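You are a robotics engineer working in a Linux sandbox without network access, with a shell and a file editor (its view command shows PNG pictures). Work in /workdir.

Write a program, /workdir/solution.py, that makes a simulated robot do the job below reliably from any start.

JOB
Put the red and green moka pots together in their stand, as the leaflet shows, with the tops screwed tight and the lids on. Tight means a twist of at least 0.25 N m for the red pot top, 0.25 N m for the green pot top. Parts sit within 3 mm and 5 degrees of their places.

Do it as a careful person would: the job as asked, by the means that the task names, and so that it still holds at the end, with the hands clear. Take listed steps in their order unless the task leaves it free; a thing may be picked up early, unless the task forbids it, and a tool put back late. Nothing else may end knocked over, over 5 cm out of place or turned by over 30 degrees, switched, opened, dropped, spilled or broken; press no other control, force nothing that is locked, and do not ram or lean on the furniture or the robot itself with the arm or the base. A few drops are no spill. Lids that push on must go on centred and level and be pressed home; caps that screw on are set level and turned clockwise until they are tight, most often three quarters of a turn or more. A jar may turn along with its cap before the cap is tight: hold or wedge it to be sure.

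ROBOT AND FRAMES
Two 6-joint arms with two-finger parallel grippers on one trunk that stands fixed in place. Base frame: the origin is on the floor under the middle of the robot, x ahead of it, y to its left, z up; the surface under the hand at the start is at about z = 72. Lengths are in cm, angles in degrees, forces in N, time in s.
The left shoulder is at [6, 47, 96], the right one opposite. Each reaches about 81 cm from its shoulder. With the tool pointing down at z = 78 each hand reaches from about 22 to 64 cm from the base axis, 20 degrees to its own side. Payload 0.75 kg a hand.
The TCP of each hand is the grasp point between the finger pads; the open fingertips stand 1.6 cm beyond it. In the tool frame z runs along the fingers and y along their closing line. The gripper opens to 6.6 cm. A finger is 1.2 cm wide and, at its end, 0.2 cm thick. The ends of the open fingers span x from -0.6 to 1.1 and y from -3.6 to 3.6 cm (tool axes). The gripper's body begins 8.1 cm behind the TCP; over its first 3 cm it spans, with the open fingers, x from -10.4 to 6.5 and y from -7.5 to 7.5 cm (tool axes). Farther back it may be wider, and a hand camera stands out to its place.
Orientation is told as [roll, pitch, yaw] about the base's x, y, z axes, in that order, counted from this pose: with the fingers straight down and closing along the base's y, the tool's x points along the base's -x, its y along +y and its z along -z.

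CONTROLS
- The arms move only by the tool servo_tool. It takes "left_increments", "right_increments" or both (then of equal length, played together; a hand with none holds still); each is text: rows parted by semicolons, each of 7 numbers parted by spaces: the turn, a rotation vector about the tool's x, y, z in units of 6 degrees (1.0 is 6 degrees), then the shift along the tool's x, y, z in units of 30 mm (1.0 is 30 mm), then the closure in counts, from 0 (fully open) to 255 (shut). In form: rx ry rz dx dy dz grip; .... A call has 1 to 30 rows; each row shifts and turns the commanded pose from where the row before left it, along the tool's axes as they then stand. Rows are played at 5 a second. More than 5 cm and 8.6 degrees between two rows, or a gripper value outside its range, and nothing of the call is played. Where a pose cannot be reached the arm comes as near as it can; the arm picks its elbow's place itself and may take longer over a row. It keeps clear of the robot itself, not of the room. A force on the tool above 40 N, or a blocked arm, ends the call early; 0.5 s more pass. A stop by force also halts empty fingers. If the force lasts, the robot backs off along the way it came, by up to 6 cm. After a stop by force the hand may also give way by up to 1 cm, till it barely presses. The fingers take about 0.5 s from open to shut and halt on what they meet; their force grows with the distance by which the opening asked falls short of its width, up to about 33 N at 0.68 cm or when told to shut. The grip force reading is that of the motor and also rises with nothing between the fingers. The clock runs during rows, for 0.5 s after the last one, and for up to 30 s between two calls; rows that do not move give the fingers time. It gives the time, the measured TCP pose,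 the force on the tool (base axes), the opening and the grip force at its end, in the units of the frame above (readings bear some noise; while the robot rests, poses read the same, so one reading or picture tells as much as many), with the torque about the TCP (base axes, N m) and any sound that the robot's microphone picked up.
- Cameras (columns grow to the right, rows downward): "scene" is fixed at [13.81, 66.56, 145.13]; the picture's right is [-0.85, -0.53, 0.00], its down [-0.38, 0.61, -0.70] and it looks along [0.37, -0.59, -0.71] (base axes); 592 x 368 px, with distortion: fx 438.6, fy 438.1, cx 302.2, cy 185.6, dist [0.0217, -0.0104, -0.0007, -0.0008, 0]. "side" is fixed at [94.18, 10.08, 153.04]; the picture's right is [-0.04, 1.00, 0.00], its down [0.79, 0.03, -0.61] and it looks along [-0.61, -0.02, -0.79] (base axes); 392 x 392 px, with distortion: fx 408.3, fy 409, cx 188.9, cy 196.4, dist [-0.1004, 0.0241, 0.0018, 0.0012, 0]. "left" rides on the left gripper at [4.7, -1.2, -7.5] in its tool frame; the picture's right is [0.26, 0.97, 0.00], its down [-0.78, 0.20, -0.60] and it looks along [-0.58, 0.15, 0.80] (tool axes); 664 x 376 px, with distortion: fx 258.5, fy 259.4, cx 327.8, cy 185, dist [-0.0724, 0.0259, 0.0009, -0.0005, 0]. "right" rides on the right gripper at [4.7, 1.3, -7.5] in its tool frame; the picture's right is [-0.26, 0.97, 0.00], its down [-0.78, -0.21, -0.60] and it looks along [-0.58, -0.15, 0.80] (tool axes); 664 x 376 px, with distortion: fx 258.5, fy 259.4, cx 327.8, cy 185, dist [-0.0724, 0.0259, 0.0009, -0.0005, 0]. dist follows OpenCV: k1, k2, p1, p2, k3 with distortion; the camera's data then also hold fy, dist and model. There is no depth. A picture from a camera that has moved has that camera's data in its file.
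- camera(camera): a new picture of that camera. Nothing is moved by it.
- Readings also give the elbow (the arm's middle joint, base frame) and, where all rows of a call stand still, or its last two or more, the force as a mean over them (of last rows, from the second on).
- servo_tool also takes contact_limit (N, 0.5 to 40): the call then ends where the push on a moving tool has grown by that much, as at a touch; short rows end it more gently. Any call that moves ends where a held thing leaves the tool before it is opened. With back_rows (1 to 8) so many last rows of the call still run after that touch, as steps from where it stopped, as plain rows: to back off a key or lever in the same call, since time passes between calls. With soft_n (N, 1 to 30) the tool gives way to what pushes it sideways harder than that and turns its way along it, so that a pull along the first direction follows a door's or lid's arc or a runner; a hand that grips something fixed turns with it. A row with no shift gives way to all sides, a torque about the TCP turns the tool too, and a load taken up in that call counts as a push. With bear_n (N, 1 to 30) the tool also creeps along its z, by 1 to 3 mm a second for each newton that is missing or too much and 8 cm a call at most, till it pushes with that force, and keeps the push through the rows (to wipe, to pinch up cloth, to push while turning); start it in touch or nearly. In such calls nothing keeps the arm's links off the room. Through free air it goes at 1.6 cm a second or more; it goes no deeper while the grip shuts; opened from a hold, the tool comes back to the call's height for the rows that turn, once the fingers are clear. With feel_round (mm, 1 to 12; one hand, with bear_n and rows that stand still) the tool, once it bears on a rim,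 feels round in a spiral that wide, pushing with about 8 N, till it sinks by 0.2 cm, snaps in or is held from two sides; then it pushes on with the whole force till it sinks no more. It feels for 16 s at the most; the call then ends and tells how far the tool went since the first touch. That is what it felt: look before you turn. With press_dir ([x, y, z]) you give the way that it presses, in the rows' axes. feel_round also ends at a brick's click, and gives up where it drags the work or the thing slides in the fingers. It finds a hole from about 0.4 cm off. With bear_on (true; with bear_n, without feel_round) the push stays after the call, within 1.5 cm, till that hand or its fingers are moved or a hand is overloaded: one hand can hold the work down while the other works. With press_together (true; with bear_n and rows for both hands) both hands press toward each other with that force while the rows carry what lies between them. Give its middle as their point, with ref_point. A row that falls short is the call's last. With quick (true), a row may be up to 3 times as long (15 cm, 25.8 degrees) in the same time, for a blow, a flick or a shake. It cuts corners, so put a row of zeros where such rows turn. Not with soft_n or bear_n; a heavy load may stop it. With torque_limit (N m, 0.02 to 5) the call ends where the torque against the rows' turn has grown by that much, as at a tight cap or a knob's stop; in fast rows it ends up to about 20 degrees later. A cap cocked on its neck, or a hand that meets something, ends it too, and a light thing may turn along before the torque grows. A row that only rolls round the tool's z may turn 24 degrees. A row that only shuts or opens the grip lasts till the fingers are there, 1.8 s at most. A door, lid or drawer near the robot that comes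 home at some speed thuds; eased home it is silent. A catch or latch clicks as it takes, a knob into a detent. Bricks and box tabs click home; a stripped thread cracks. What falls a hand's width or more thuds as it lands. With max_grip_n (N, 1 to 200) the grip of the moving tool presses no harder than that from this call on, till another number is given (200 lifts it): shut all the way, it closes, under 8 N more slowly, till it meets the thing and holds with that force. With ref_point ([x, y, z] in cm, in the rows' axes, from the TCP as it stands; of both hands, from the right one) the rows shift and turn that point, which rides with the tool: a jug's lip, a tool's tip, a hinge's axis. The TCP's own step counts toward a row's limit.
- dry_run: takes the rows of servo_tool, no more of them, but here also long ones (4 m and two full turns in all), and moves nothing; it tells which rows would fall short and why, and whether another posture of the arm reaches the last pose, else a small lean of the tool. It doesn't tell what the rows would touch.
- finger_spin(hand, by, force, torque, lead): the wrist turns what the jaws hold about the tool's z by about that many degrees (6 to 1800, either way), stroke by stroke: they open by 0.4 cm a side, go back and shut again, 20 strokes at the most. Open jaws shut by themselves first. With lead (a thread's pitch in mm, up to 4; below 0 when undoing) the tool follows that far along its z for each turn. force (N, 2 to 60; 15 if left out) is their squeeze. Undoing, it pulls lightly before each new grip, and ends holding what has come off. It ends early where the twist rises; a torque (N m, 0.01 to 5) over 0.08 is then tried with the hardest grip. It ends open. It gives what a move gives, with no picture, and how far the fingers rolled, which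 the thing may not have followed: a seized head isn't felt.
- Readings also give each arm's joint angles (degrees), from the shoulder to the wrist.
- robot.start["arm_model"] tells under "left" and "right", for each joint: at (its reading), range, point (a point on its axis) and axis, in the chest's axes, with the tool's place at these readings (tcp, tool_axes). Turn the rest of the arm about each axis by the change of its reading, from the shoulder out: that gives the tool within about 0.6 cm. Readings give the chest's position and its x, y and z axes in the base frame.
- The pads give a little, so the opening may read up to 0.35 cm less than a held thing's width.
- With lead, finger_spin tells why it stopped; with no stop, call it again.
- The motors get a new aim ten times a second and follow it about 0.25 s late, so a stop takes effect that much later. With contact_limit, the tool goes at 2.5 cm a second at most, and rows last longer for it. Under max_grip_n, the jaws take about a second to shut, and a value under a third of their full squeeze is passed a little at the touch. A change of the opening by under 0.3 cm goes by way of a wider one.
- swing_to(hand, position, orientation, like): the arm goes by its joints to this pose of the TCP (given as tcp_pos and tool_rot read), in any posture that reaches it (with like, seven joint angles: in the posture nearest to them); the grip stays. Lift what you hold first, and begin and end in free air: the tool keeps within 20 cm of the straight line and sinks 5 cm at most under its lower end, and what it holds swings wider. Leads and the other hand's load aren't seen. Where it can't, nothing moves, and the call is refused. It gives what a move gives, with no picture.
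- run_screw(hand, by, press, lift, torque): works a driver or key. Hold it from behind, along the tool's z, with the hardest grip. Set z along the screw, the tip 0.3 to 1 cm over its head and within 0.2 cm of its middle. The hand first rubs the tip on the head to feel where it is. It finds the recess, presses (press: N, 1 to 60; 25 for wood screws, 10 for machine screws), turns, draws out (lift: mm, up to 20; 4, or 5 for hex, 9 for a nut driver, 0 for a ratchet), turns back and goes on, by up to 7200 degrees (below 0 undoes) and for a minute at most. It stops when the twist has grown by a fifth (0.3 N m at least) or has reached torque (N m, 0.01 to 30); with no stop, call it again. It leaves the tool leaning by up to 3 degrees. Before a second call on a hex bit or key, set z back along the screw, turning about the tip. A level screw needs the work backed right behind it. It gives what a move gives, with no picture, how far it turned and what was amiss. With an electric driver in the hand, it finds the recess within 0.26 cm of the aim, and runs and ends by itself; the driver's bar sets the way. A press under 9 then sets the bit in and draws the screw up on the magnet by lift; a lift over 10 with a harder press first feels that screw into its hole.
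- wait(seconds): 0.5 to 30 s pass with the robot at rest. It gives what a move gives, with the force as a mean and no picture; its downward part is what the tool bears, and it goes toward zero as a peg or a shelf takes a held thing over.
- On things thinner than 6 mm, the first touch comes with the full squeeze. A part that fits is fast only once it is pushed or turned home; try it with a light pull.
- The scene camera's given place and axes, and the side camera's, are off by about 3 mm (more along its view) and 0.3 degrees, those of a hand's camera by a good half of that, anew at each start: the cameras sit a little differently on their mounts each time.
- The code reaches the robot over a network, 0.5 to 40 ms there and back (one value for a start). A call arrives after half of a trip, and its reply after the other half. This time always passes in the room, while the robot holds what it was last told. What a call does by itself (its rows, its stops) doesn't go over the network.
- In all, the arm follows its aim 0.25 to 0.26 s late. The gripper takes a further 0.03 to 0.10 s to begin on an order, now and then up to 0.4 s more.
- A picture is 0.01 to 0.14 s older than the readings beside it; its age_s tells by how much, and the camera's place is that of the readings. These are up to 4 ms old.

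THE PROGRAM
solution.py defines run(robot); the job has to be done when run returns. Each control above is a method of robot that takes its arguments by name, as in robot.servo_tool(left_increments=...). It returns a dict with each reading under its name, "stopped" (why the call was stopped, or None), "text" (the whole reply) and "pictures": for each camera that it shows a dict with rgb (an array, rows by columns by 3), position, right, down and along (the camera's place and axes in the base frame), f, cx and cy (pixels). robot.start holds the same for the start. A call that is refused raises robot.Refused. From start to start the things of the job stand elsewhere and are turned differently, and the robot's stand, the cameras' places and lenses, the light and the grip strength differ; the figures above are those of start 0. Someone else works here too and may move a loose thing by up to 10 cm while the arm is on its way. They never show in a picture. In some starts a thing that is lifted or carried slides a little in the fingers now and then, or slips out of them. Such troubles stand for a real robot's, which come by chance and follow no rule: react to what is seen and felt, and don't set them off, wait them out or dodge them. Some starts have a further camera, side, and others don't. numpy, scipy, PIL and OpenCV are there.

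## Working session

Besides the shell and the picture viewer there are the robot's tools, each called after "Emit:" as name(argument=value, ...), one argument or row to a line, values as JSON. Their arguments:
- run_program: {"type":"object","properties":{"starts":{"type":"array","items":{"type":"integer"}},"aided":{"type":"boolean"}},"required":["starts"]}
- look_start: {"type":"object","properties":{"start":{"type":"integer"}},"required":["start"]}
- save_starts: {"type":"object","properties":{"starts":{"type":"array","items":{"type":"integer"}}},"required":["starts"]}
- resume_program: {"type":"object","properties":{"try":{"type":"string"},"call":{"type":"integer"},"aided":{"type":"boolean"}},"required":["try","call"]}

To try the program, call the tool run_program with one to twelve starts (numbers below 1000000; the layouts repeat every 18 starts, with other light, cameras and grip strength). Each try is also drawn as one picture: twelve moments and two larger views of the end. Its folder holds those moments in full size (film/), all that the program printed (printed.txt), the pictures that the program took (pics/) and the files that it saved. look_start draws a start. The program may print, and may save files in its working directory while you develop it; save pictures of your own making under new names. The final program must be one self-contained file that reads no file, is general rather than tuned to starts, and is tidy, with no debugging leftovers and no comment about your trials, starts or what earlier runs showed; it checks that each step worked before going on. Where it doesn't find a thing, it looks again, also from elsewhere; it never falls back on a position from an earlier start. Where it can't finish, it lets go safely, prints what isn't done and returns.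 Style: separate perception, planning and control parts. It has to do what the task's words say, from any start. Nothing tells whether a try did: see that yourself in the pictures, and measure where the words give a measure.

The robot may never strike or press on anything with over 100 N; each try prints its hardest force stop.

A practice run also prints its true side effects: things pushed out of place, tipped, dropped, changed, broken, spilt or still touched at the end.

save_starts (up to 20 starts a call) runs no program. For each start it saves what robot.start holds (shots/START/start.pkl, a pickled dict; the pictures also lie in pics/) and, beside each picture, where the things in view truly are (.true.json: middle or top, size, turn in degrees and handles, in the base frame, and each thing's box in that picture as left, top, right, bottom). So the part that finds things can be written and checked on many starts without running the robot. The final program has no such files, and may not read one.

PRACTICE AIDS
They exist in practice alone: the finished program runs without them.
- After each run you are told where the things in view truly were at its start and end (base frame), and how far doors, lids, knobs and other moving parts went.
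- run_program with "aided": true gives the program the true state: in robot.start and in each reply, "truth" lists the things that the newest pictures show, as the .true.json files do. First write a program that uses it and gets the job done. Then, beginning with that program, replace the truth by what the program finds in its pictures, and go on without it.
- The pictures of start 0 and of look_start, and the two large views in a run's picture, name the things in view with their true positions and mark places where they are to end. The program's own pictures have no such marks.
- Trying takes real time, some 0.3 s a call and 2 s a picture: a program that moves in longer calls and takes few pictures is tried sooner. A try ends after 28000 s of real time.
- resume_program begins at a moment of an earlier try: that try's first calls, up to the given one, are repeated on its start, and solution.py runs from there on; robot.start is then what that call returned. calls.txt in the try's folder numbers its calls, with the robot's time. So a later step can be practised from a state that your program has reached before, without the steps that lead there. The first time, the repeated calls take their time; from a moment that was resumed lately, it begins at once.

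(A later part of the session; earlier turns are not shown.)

```bash
cd /workdir; wc -l src/*; cat build.sh; cat src/x_arm*
```

```text
    1 src/ORDER
   63 src/a2_things.py
  178 src/a_geometry.py
  212 src/b_view.py
  171 src/c_calib.py
  240 src/d_detect.py
  400 src/p_plan.py
  216 src/x_arm.py
  427 src/y_job.py
 1908 total
#!/bin/bash
cd /workdir
CORE=$(ls src/*.py | sort -V | tr '\n' ' ')
case "$1" in
 core) cat $(cat src/ORDER) exp/dbg.py "${@:2}" > solution.py;;
 final) cat $(cat src/ORDER) > solution.py;;
esac
python3 -c "import ast;ast.parse(open('solution.py').read())"
# ======================================================================================
# Control: one arm
# ======================================================================================

ROW_SHIFT, ROW_TURN = 3.0, rad(6.0)
SHOULDER = 1
SINKING_LEAD = rad(0.45)       # what the shoulder's command must be ahead for it to sink
RISING_LEAD = rad(-0.036)      # the same for rising, for each cm of reach
COMPLIANCE = rad([0, 1 / 250, 1 / 450, 0, 0, 0])  # of the joints that press down, for each N cm
FREE_PUSH = 4.0                # N that the joints' friction shows while the hand sinks


class Arm:
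    """Moves one hand in the calibrated frame and takes its pictures."""

    def __init__(self, robot, readings, side):
        self.robot, self.readings, self.side = robot, readings, side
        chest = Pose(np.array(readings["chest position"]), nearest_rotation(np.array(readings["chest axes"]).T))
        self.chain = Chain(readings["arm_model"][side], chest)
        self.calibration = Calibration(self.chain)
        self.closure = 0
        self.forget_command()

    def read(self, name):
        return self.readings[f"{self.side}_{name}"]

    @property
    def read_pose(self):
        axes = Rotation.from_euler("xyz", self.read("tool_rot"), degrees=True).as_matrix() @ TOOL_DOWN
        return Pose(np.array(self.read("tcp_pos")), axes)

    @property
    def joints(self):
        """The joints' readings, refined by the finer reading of the tool's pose."""
        joints = rad(np.array(self.read("joint angles"))[MOVING_JOINTS])
        pose, jacobian, _ = self.chain.state(joints)
        weight = np.r_[[rad(0.03) / 0.01] * 3, [1.0] * 3]
        rows = np.vstack([jacobian * weight[:, None], np.eye(6)])
        wanted = np.r_[pose.error_to(self.read_pose) * weight, np.zeros(6)]
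        return joints + np.linalg.lstsq(rows, wanted, rcond=None)[0]

    @property
    def pose(self):
        return self.calibration.tool(self.joints)

    @property
    def opening(self):
        return self.read("grip_width")

    @property
    def push(self):
        """The upward force on the tool, with the joints' friction in it."""
        return self.read("contact_force")[2]

    @property
    def twist(self):
        """The torque against a clockwise roll, with the joints' friction in it."""
        return self.read("moment")[2]

    def look(self):
        return self.view(self.robot.camera(camera=self.side)["pictures"][self.side])

    def view(self, picture):
        view = HandView(picture, self.side, self.joints, self.read_pose, self.opening)
        self.calibration.place(view)
        return view

    def play(self, commands, **options):
        """Plays a list of joint commands, a row or more each. Returns why it stopped, if it did."""
        rows, last = [], self.chain.pose(self.command)
        for joints in commands:
            pose = self.chain.pose(joints)
            shift, spin = pose.point - last.point, turn_of(last.axes.T @ pose.axes)
            count = max(1, math.ceil(norm(shift) / 4.5), math.ceil(deg(norm(spin)) / 8.0))
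            for i in range(count):
                local = shift @ last.axes @ turn(spin * i / count)
                numbers = np.r_[spin / ROW_TURN, local / ROW_SHIFT] / count
                rows.append(" ".join(f"{n:.5f}" for n in numbers))
            last = pose
        stopped = self.send(rows, **options)
        if not stopped:
            self.command = commands[-1]
        return stopped

    def send(self, rows, **options):
        for first in range(0, len(rows), 30):
            increments = "; ".join(f"{row} {self.closure}" for row in rows[first:first + 30])
            reply = self.robot.servo_tool(**{f"{self.side}_increments": increments}, **options)
            self.readings.update(reply)
            if reply["stopped"]:
                self.forget_command()
                return reply["stopped"]
        return None

    def forget_command(self):
        self.command, self.command_known = self.joints, False

    def shoulder_lead(self, joints, sinking):
        wrist = self.chain.wrist(self.chain.pose(joints))
        return SINKING_LEAD if sinking else RISING_LEAD * norm((wrist - self.chain.shoulder)[:2])

    def follow(self, poses, fine=False, rest=0, **options):
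        """Goes through the poses, with the shoulder's friction made up for.

        With `fine`, the trim that the other joints have been given stays.
        """
        offsets, last = self.calibration.offsets, self.joints
        trim, commands = self.command - last, []
        for pose in poses:
            joints = self.chain.solve(pose, last + offsets) - offsets
            change = joints[SHOULDER] - last[SHOULDER]
            if abs(change) > rad(0.1):
                lead = self.shoulder_lead(joints, change > 0)
                if abs(lead - trim[SHOULDER]) > rad(0.6) or not fine:
                    trim[SHOULDER] = lead
                    if not commands:
                        commands.append(last + trim)
            if not fine:
                trim[np.arange(6) != SHOULDER] *= 0.5
            commands.append(joints + trim)
            last = joints
        before = self.joints
        stopped = self.play(commands + commands[-1:] * rest, **options)
        travel = (self.joints - before)[SHOULDER]
        if not (stopped or self.command_known) and abs(travel) > rad(1.0):
            self.command, self.command_known = self.joints, True
            self.command[SHOULDER] += trim[SHOULDER]
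        return stopped

    def move(self, pose, step=3.0, **options):
        """Goes straight to `pose`, `step` cm a row, rolling the way that the wrist's range allows."""
        return self.follow(self.chain.line(self.pose, pose, step), **options)

    def error(self, goal, tip):
        """How far the point `tip` of the tool frame, and the tool's axes, are from `goal`."""
        pose = self.pose
        return np.r_[goal.to_world(tip) - pose.to_world(tip), pose.error_to(goal)[3:]]

    def nudge(self, error, tip, sink=0.0, gain=0.6):
        """One small step against the error, sideways and in angle, and `sink` cm down."""
        pose, jacobian, _ = self.chain.state(self.joints + self.calibration.offsets)
        jacobian[:3] += np.cross(jacobian[3:].T, pose.axes @ tip).T
        step = np.linalg.solve(jacobian, [0, 0, -sink, 0, 0, 0])
        weight = 1 / np.r_[0.04, 0.04, 0.4, rad([0.6, 0.6, 0.6])]
        rows = np.vstack([jacobian * weight[:, None], np.diag(1 / rad([1.0, 0.01, 1.0, 1.0, 1.0, 1.0]))])
        wanted = np.r_[error * [1, 1, 0, 1, 1, 1] * weight, np.zeros(6)]
        return self.play([self.command + step + gain * np.linalg.lstsq(rows, wanted, rcond=None)[0]])

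    def settle(self, goal, tip=(0, 0, 0), within=0.06, angle=rad(0.8), tries=10):
        """Brings the point `tip` of the tool frame over or under where `goal` has it."""
        for attempt in range(tries + 1):
            error = self.error(goal, tip)
            if norm(error[:2]) < within and norm(error[3:]) < angle:
                return True
            if attempt == tries or self.nudge(error, tip):
                return False

    def sink(self, goal, tip=(0, 0, 0), within=0.1, force=3.5, step=0.25):
        """Sinks to `goal` in small steps, keeping in line, unless it meets something first.

        Returns the height that is left.
        """
        waited, pushes = 0, [self.push]
        for _ in range(80):
            error = self.error(goal, tip)
            if -error[2] < 0.08 or self.push > 1.5 * max(np.median(pushes), 2.5) + force:
                break
            waited = waited + 1 if norm(error[:2]) > within and waited < 3 else 0
            if self.nudge(error, tip, 0.0 if waited else min(step, max(-error[2] * 0.7, 0.1))):
                break
            pushes.append(self.push)
        return -self.error(goal, tip)[2]

    def rise(self, height, tip=(0, 0, 0), step=0.5):
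        """Rises in small steps, keeping in line."""
        goal, command = self.pose.shifted(UP * height), self.command.copy()
        command[SHOULDER] = self.joints[SHOULDER] + 0.8 * self.shoulder_lead(self.joints, False)
        stopped = self.play([command])
        for _ in range(30):
            error = self.error(goal, tip)
            if stopped or error[2] < 0.1:
                break
            stopped = self.nudge(error, tip, -step)
        return stopped

    def press(self, force):
        """Presses straight down with about this force, until the hand is relaxed or stopped."""
        for _ in range(8):
            missing = min(force + FREE_PUSH - self.push, 9.0)
            if missing < 1.0 or self.play([self.command - missing * COMPLIANCE * self.chain.state(self.joints)[1][2]]):
                return

    def relax(self):
        """Stops pressing on whatever the hand touches."""
        return self.play([self.joints])

    @property
    def roll_room(self):
        """How far the hand can still roll clockwise."""
        return self.chain.roll(self.pose) + ROLL_RANGE

    def roll(self, angle, rest=0, **options):
        """Rolls the hand clockwise."""
        steps = np.linspace(0, angle, math.ceil(angle / rad(7.9)) + 1)[1:]
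        commands = [self.command - [0, 0, 0, 0, 0, step] for step in steps]
        return self.play(commands + commands[-1:] * rest, **options) if commands else None

    def aim_opening(self, width):
        """Sets the opening that the fingers take with the next move."""
        self.closure = int(np.clip(round(255 * (1 - width / OPEN_WIDTH)), 0, 255))

    def set_opening(self, width, force=200):
        self.aim_opening(width)
        return self.play([self.command], max_grip_n=force)
```

```bash
cd /workdir; cat src/y_job* | head -c 29000
```

```text
# ======================================================================================
# Control: the job
# ======================================================================================

MOST_STEPS, MOST_SETBACKS, MOST_STROKES = 90, 6, 8  # in the whole job, in one step and on one top
DROP_HEIGHT = 0.8  # a funnel is let go this far over its seat, where the fingers still clear the boiler
RUNNING_PRESS, TIGHTENING_PRESS = 11.0, 21.0  # N on a top; they keep the boiler from turning along
SEATED_TWIST, TIGHT_TWIST = 0.12, 0.42  # N m; the second has the wrist's friction and a margin in it


class Setback(Exception):
    """A step didn't work. `lost` is the thing that has to be looked for, if there is one."""

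    def __init__(self, text, lost=None):
        super().__init__(text)
        self.lost = lost


class Impasse(Exception):
    """The job can't be finished."""


class Job:
    def __init__(self, robot):
        self.readings = dict(robot.start)
        self.arms = {side: Arm(robot, self.readings, side) for side in ("left", "right")}
        self.arm = self.arms["right"]  # the one that is out over the board
        self.bench = self.planner = self.hold = self.stand_home = None
        self.drags, self.tight, self.aimed, self.inspected = 0, set(), set(), False

    # ---------------------------------------------------------------------------- moving

    def hand_and_load(self):
        """Points round the hand and what it holds, in the tool frame, and the things that it holds."""
        points = hand_points(self.arm.opening)
        if self.hold is None:
            return points, []
        return np.vstack([points, self.hold.grasp.to_world(hull_points(self.hold.part.shape))]), [self.hold.part]

    def check_move(self, stopped):
        hold = self.hold
        if hold and self.arm.opening < 0.5 * hold.part.shape.held_width:
            hold.part.pose, self.hold = self.arm.pose @ hold.grasp, None
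            raise Setback(f"the {hold.part} slipped out of the fingers", hold.part)
        if stopped:
            raise Setback(f"the {self.arm.side} arm was stopped: {stopped}")

    def travel(self, goal):
        arm = self.arm
        if self.planner is None:
            poses = arm.chain.line(arm.pose, goal, 4.0)
        else:
            poses = self.planner.route(arm.side, arm.pose, goal, *self.hand_and_load())
        self.check_move(arm.follow(poses, rest=1))

    def park(self):
        self.travel(parking_pose(self.arm.chain))

    def use(self, side):
        if side != self.arm.side:
            self.park()
            self.arm = self.arms[side]
        return self.arm

    def look_from(self, pose):
        if self.planner is not None:
            pose = self.arm.chain.drawn_in(self.planner.raised(pose, *self.hand_and_load()), 1.0)
        self.travel(pose)
        return self.arm.look()

    def look_past_load(self, pose=None):
        view = self.arm.look() if pose is None else self.look_from(pose)
        if self.hold:
            view.hide((view.tool @ self.hold.grasp).to_world(hull_points(self.hold.part.shape)))
        return view

    # --------------------------------------------------------------------------- finding

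    def look_over_board(self, middle):
        sides = [self.arm.side] + [side for side in self.arms if side != self.arm.side and not self.hold]
        return [self.look_past_load(pose) for side in sides for pose in survey_poses(self.use(side).chain, middle)]

    def first_survey(self):
        """Calibrates the arms and finds the board, the stand and the parts."""
        glimpse = glimpse_board([self.arms[name].view(picture) if name in self.arms else View(picture)
                                 for name, picture in self.readings["pictures"].items()])
        middle = np.array([45.0, 0.0, BOARD_HEIGHT]) if glimpse is None else glimpse.point
        calibrations = {side: arm.calibration for side, arm in self.arms.items()}
        self.use("left")
        views = []
        for shift in SURVEY_SHIFTS:
            views += self.look_over_board(middle + shift)
            information = calibrate(views, calibrations)
            board = find_board(views)
            stand = board and find_stand(views, board.pose)
            if stand is None:
                continue
            board.pose.point[2], middle = stand.pose.point[2], board.pose.point
            parts = find_parts(views, board.pose, list(SHAPES.values()))
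            if len(parts) == len(SHAPES):
                refine(views, calibrations, information, [stand, *parts.values()])
                board.pose.point[2] = stand.pose.point[2]
                self.bench, self.stand_home = Bench(board, stand, parts), stand.pose.point
                self.planner = Planner({side: arm.chain for side, arm in self.arms.items()}, self.bench)
                return
        raise Impasse("not all the things were found")

    def locate(self, thing, views, near=None):
        """Updates the place of a thing from the views. Tells whether it showed in them."""
        bench, board = self.bench, self.bench.board.pose
        if thing is bench.stand:
            found = find_stand(views, board)
            if found:
                bench.move_stand(upright(at_height(found.pose.point, bench.floor), found.pose.yaw))
            return found is not None
        others = [part for part in bench.parts.values() if part is not thing]
        found = find_parts(views, board, [thing.shape], others, RESTING_HEIGHTS, near).get(thing.shape)
        seated = replace(thing, pose=upright(bench.seat(thing.shape), thing.pose.yaw))
        if not found and norm((thing.pose.point - seated.pose.point)[:2]) < 3.0 and shows(views, board, seated):
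            found = seated
        if found:
            thing.pose = found.pose
        return found is not None

    def search(self, thing):
        """Looks for a thing that isn't where it was: nearby first, then all over the board."""
        point = at_height(thing.pose.point, self.bench.floor)
        poses = search_poses(self.arm.chain, point, self.look_past_load())
        if self.locate(thing, [self.look_past_load(pose) for pose in poses], point):
            return
        for shift in SURVEY_SHIFTS[:2]:
            if self.locate(thing, self.look_over_board(self.bench.board.pose.point + shift)):
                return
        raise Impasse(f"the {thing} can't be found")

    def measure_stand(self, view):
        """Updates the stand's place. Tells whether it showed there, or None if it is hardly in view."""
        stand = self.bench.stand
        for shape in self.bench.placed:
            view.hide(self.bench.parts[shape].pose.to_world(hull_points(shape)))
        if view.sees(stand.pose.to_world(stand.outline.points)).mean() < 0.12:
            return None
        pose = measure(view, stand)
        if pose is not None:
            stand.pose = upright(at_height(pose.point, self.bench.floor), pose.yaw)
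        return pose is not None

    def check_stand(self, view):
        if self.measure_stand(view) is False:
            raise Setback("the stand isn't where it was", self.bench.stand)

    def measure_base(self, view, size):
        """Updates the place of the thing that the next part of a pot goes onto. Tells whether it showed."""
        base = self.bench.base(size)
        if base is self.bench.stand:
            return bool(self.measure_stand(view))
        pose = measure(view, base)
        if pose is not None:
            self.bench.align_stack(size, replace(base, pose=pose).middle)
        return pose is not None

    def measure_hold(self, view):
        """Updates how the part sits in the hand, and leaves it out of the view. Tells whether it showed."""
        part = self.hold.part
        part.pose = view.tool @ self.hold.grasp
        pose = measure(view, part, span=0.6, rise=0.3, tilt=0.03)
        if pose is not None:
            part.pose, self.hold.grasp = pose, view.tool.inverse @ pose
        view.hide(part.pose.to_world(hull_points(part.shape)))
        return pose is not None

    # ------------------------------------------------------------------ picking and placing

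    def close_on(self, goal, depth, width, squeeze, thing):
        """Lowers the open fingers `depth` deep beside a thing, to `goal`, and grips it."""
        arm = self.arm
        room = np.clip((arm.opening - width) / 4, 0.1, 0.2)
        self.check_move(arm.move(goal.shifted(UP * (depth + 0.9)), 0.7, fine=True))
        arm.settle(goal, FINGERTIP, within=0.7 * room)
        if arm.sink(goal, FINGERTIP, within=room, step=0.4) > 0.35:
            arm.rise(depth)
            raise Setback(f"the fingers met something on their way to the {thing}")
        arm.set_opening(0.0, squeeze)
        if abs(arm.opening - width) > 0.45:
            self.open_and_rise(width, depth)
            raise Setback(f"the fingers missed the {thing}", thing)

    def open_and_rise(self, width, depth):
        self.hold = None
        self.arm.relax()
        self.arm.set_opening(open_width(width))
        self.arm.rise(depth + 0.3, FINGERTIP)

    def pick(self, part):
        """Takes a part, unless it turns out to sit in its place."""
        shape, move = part.shape, self.planner.move(part)
        if move is None:
            raise Impasse(f"no hand can bring the {part} to its place")
        arm = self.use(move.side)
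        arm.aim_opening(open_width(shape.held_width))
        self.travel(hand_pose(shape, part.pose.point + UP * look_height(shape), move.pick_yaw, move.lean))
        pose = measure(arm.look(), part, tilt=0.02)
        if pose is None:
            raise Setback(f"the {part} isn't where it was", part)
        part.pose = pose
        if self.bench.settle(part):
            return
        foot = pose.to_world([0, 0, shape.held_height]) - UP * shape.held_height
        self.close_on(hand_pose(shape, foot, move.pick_yaw, move.lean), shape.overlap, shape.held_width,
                      shape.squeeze, part)
        self.hold = Hold(part, move, arm.pose.inverse @ pose, arm.look())
        self.measure_hold(self.hold.view)
        self.check_move(arm.rise(HOLDER_HEIGHT + 0.2 if shape.kind == "funnel" else 0.7, self.hold.grasp.point))

    def put(self):
        yaw = self.planner.seating_yaw(self.hold)
        if yaw is None:
            self.put_aside()
        else:
            self.put_in_place(yaw)

    def lower(self, foot, yaw, entry, depth):
        """Lowers the held part toward `foot` and `depth` beyond. Returns how high over it it ends."""
        hold, shape = self.hold, self.hold.part.shape
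        goal = hold.hand_pose(foot, yaw)
        fitting = hold.grasp.to_world([0, 0, shape.height if shape.kind == "funnel" else 0.0])
        self.travel(goal.shifted(UP * (entry + 1.1)))
        self.arm.settle(goal, fitting)
        gap = self.arm.sink(goal.shifted(-UP * depth), fitting) - depth
        self.check_move(None)
        hold.part.pose = self.arm.pose @ hold.grasp
        return gap

    def let_go(self):
        """Lets go of the held part and measures where it then lies."""
        part, arm = self.hold.part, self.arm
        self.open_and_rise(part.shape.held_width, part.shape.overlap)
        self.check_move(arm.move(arm.pose.shifted(UP * 2.5), 1.0, fine=True, rest=1))
        pose = measure(arm.look(), part, rise=0.3, tilt=0.05)
        if pose is None:
            raise Setback(f"the {part} didn't stay where it was put", part)
        part.pose = pose

    def put_aside(self):
        """Sets the held part down on a free spot of the board."""
        hold = self.hold
        place = self.planner.resting_place(hold)
        if place is None:
            raise Impasse(f"there is no room to set the {hold.part} down")
        spot, yaw = place
        self.measure_hold(self.look_from(hold.hand_pose(spot + UP * 3.0, yaw)))
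        self.lower(spot, yaw, 0.3, 0.6)
        self.let_go()

    def line_up(self, yaw):
        """Measures the held part and the thing that it goes onto, in one picture."""
        hold, bench = self.hold, self.bench
        shape, base = hold.part.shape, bench.base(hold.part.shape.size)
        points, load = self.hand_and_load()
        above = self.planner.raised(hold.hand_pose(bench.seat(shape), yaw), points, load)
        for pose in self.planner.peek_poses(self.arm.side, above, points, hold.view, base, load):
            self.travel(pose)
            view = self.arm.look()
            held = self.measure_hold(view)
            if held and self.measure_base(view, shape.size):
                return
        if held:
            raise Setback(f"the {base} isn't where it was", bench.stand)
        raise Setback(f"the {hold.part} isn't in the hand as it was", hold.part)

    def put_in_place(self, yaw):
        hold, arm, bench = self.hold, self.arm, self.bench
        part, shape = hold.part, hold.part.shape
        self.line_up(yaw)
        drop = DROP_HEIGHT * (shape.kind == "funnel")
        gap = self.lower(bench.seat(shape) + UP * drop, yaw, shape.entry - drop, 0.0 if drop else 0.6)
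        if not -0.45 < gap < 0.15 + shape.entry / 2:
            arm.rise(shape.entry, hold.grasp.point)
            raise Setback(f"the {part} didn't go in")
        if drop:  # no touch tells that the boiler is under it
            self.check_stand(self.look_past_load())
            part.pose = part.pose.shifted(-UP * drop)
        if shape.kind == "lid":
            arm.press(8.0)
        self.let_go()
        if not bench.settle(part):
            raise Setback(f"the {part} doesn't sit right")

    def drag_stand(self, shift):
        """Slides the stand by a pinch on the wall of an empty pocket."""
        stand, grip = self.bench.stand, self.planner.stand_grip(shift)
        if grip is None:
            self.drags += 1
            return
        side, goal, width = grip
        local = stand.pose.inverse @ goal
        arm = self.use(side)
        arm.aim_opening(open_width(width))
        self.check_stand(self.look_from(goal.shifted(UP * 7.0)))
        self.close_on(stand.pose @ local, 0.7, width, 20, stand)
        self.drags += 1
        start = arm.pose
        for share in (0.5, 1.0):
            if arm.move(start.shifted(shift * share), 0.5, fine=True):
                break
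        self.bench.move_stand(stand.pose.shifted(at_height(arm.pose.point - start.point, 0.0)))
        self.open_and_rise(width, 0.7)
        self.check_stand(self.look_from(arm.pose.shifted(UP * 6.0)))

    # -------------------------------------------------------------------------- screwing

    def look_at_top(self, top):
        """Measures where a top sits on its boiler, and where its handle points."""
        shape, arm = top.shape, self.use(self.planner.screwing_side(top.pose.point)[0])
        arm.aim_opening(OPEN_WIDTH)
        view = self.look_from(self.planner.screwing_grip(arm.side, top).shifted(UP * (SCREWING_DEPTH + 2.0)))
        pose = measure(view, top, rise=0.3, tilt=0.02)
        if pose is None:
            raise Setback(f"the {top} isn't where it was", top)
        middle = replace(top, pose=pose).middle
        top.pose = upright(at_height(middle, pose.point[2]), handle_yaw([view], shape, middle - UP * shape.height))
        self.bench.align_stack(shape.size, middle)

    def tighten(self, press):
        """Turns the gripped top as far as the wrist allows. Tells whether it came tight."""
        arm = self.arm
        arm.press(press)
        if not arm.roll(arm.roll_room, torque_limit=SEATED_TWIST):
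            return False
        arm.press(TIGHTENING_PRESS)
        for _ in range(min(10, int(arm.roll_room / rad(7)))):
            if arm.roll(rad(7), rest=2):
                break
            if arm.twist > TIGHT_TWIST:
                return True
        return False

    def screw(self, top):
        """Screws a top tight, stroke by stroke, and then turns the pot so that its handle points the right way."""
        shape, width = top.shape, top.shape.held_width - 0.3
        for stroke in range(MOST_STROKES):
            self.look_at_top(top)
            if shape in self.tight and not self.planner.handle_turn(top):
                self.aimed.add(shape)
                return
            arm = self.arm
            self.close_on(self.planner.screwing_grip(arm.side, top), SCREWING_DEPTH, width, 200, top)
            grasp = arm.pose.inverse @ top.pose
            if shape not in self.tight and self.tighten(RUNNING_PRESS if stroke < 3 else TIGHTENING_PRESS):
                self.tight.add(shape)
            if shape in self.tight:
                arm.relax()
                arm.roll(min(self.planner.handle_turn(replace(top, pose=arm.pose @ grasp)), arm.roll_room))
            top.pose = upright(top.pose.point, (arm.pose @ grasp).yaw)
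            self.open_and_rise(width, SCREWING_DEPTH)
        raise Impasse(f"the {top} doesn't come tight")

    # ----------------------------------------------------------------------- the whole job

    def step(self):
        """Does the next thing that has to be done. Returns False when nothing is left."""
        bench = self.bench
        tops = [bench.parts[shape] for shape in bench.placed - self.aimed if shape.kind == "top"]
        if self.hold:
            self.put()
        elif tops:
            self.screw(tops[0])
        elif not bench.placed and self.drags < 2 and (shift := self.planner.stand_shift(self.stand_home)).any():
            self.drag_stand(shift)
        elif bench.loose():
            self.pick(bench.loose()[0])
        elif not self.inspected:
            self.inspected = True
            for size in SIZES:
                bench.doubt(size)
        else:
            return False
        return True

    def recover(self, setback, count):
        """Gets ready to try again after the `count`th setback in a step."""
        if self.hold and setback.lost is self.hold.part:
            self.put_aside()
        elif setback.lost:
            self.search(self.bench.stand if setback.lost.shape in self.bench.placed else setback.lost)
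        if self.hold and count % 2 == 0:
            self.bench.doubt(self.hold.part.shape.size)

    def work(self):
        self.first_survey()
        counts, pending = collections.Counter(), None
        for _ in range(MOST_STEPS):
            try:
                if pending:
                    self.recover(*pending)
                    pending = None
                if not self.step():
                    return
            except Setback as setback:
                print(f"Setback: {setback}")
                progress = len(self.bench.placed) + len(self.aimed)
                counts[progress] += 1
                pending = setback, counts[progress]
                if counts[progress] > MOST_SETBACKS:
                    raise Impasse(str(setback)) from setback
        raise Impasse("the job makes no progress")

    def free_hand(self):
        if self.hold:
            self.put_aside()

    def left_undone(self):
        """What isn't done yet, in words."""
        placed = self.bench.placed if self.bench else set()
        return ([f"the {shape} isn't in its place" for shape in SHAPES.values() if shape not in placed]
                + [f"the {shape} isn't tight" for shape in placed - self.tight if shape.kind == "top"])


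def run(robot):
    job = Job(robot)
    for task in (job.work, job.free_hand, job.park):
        try:
            task()
        except (Impasse, Setback, robot.Refused) as error:
            print(f"Stopped: {error}")
    undone = job.left_undone()
    print("Not done: " + "; ".join(undone) if undone else "Both pots are put together.")
```

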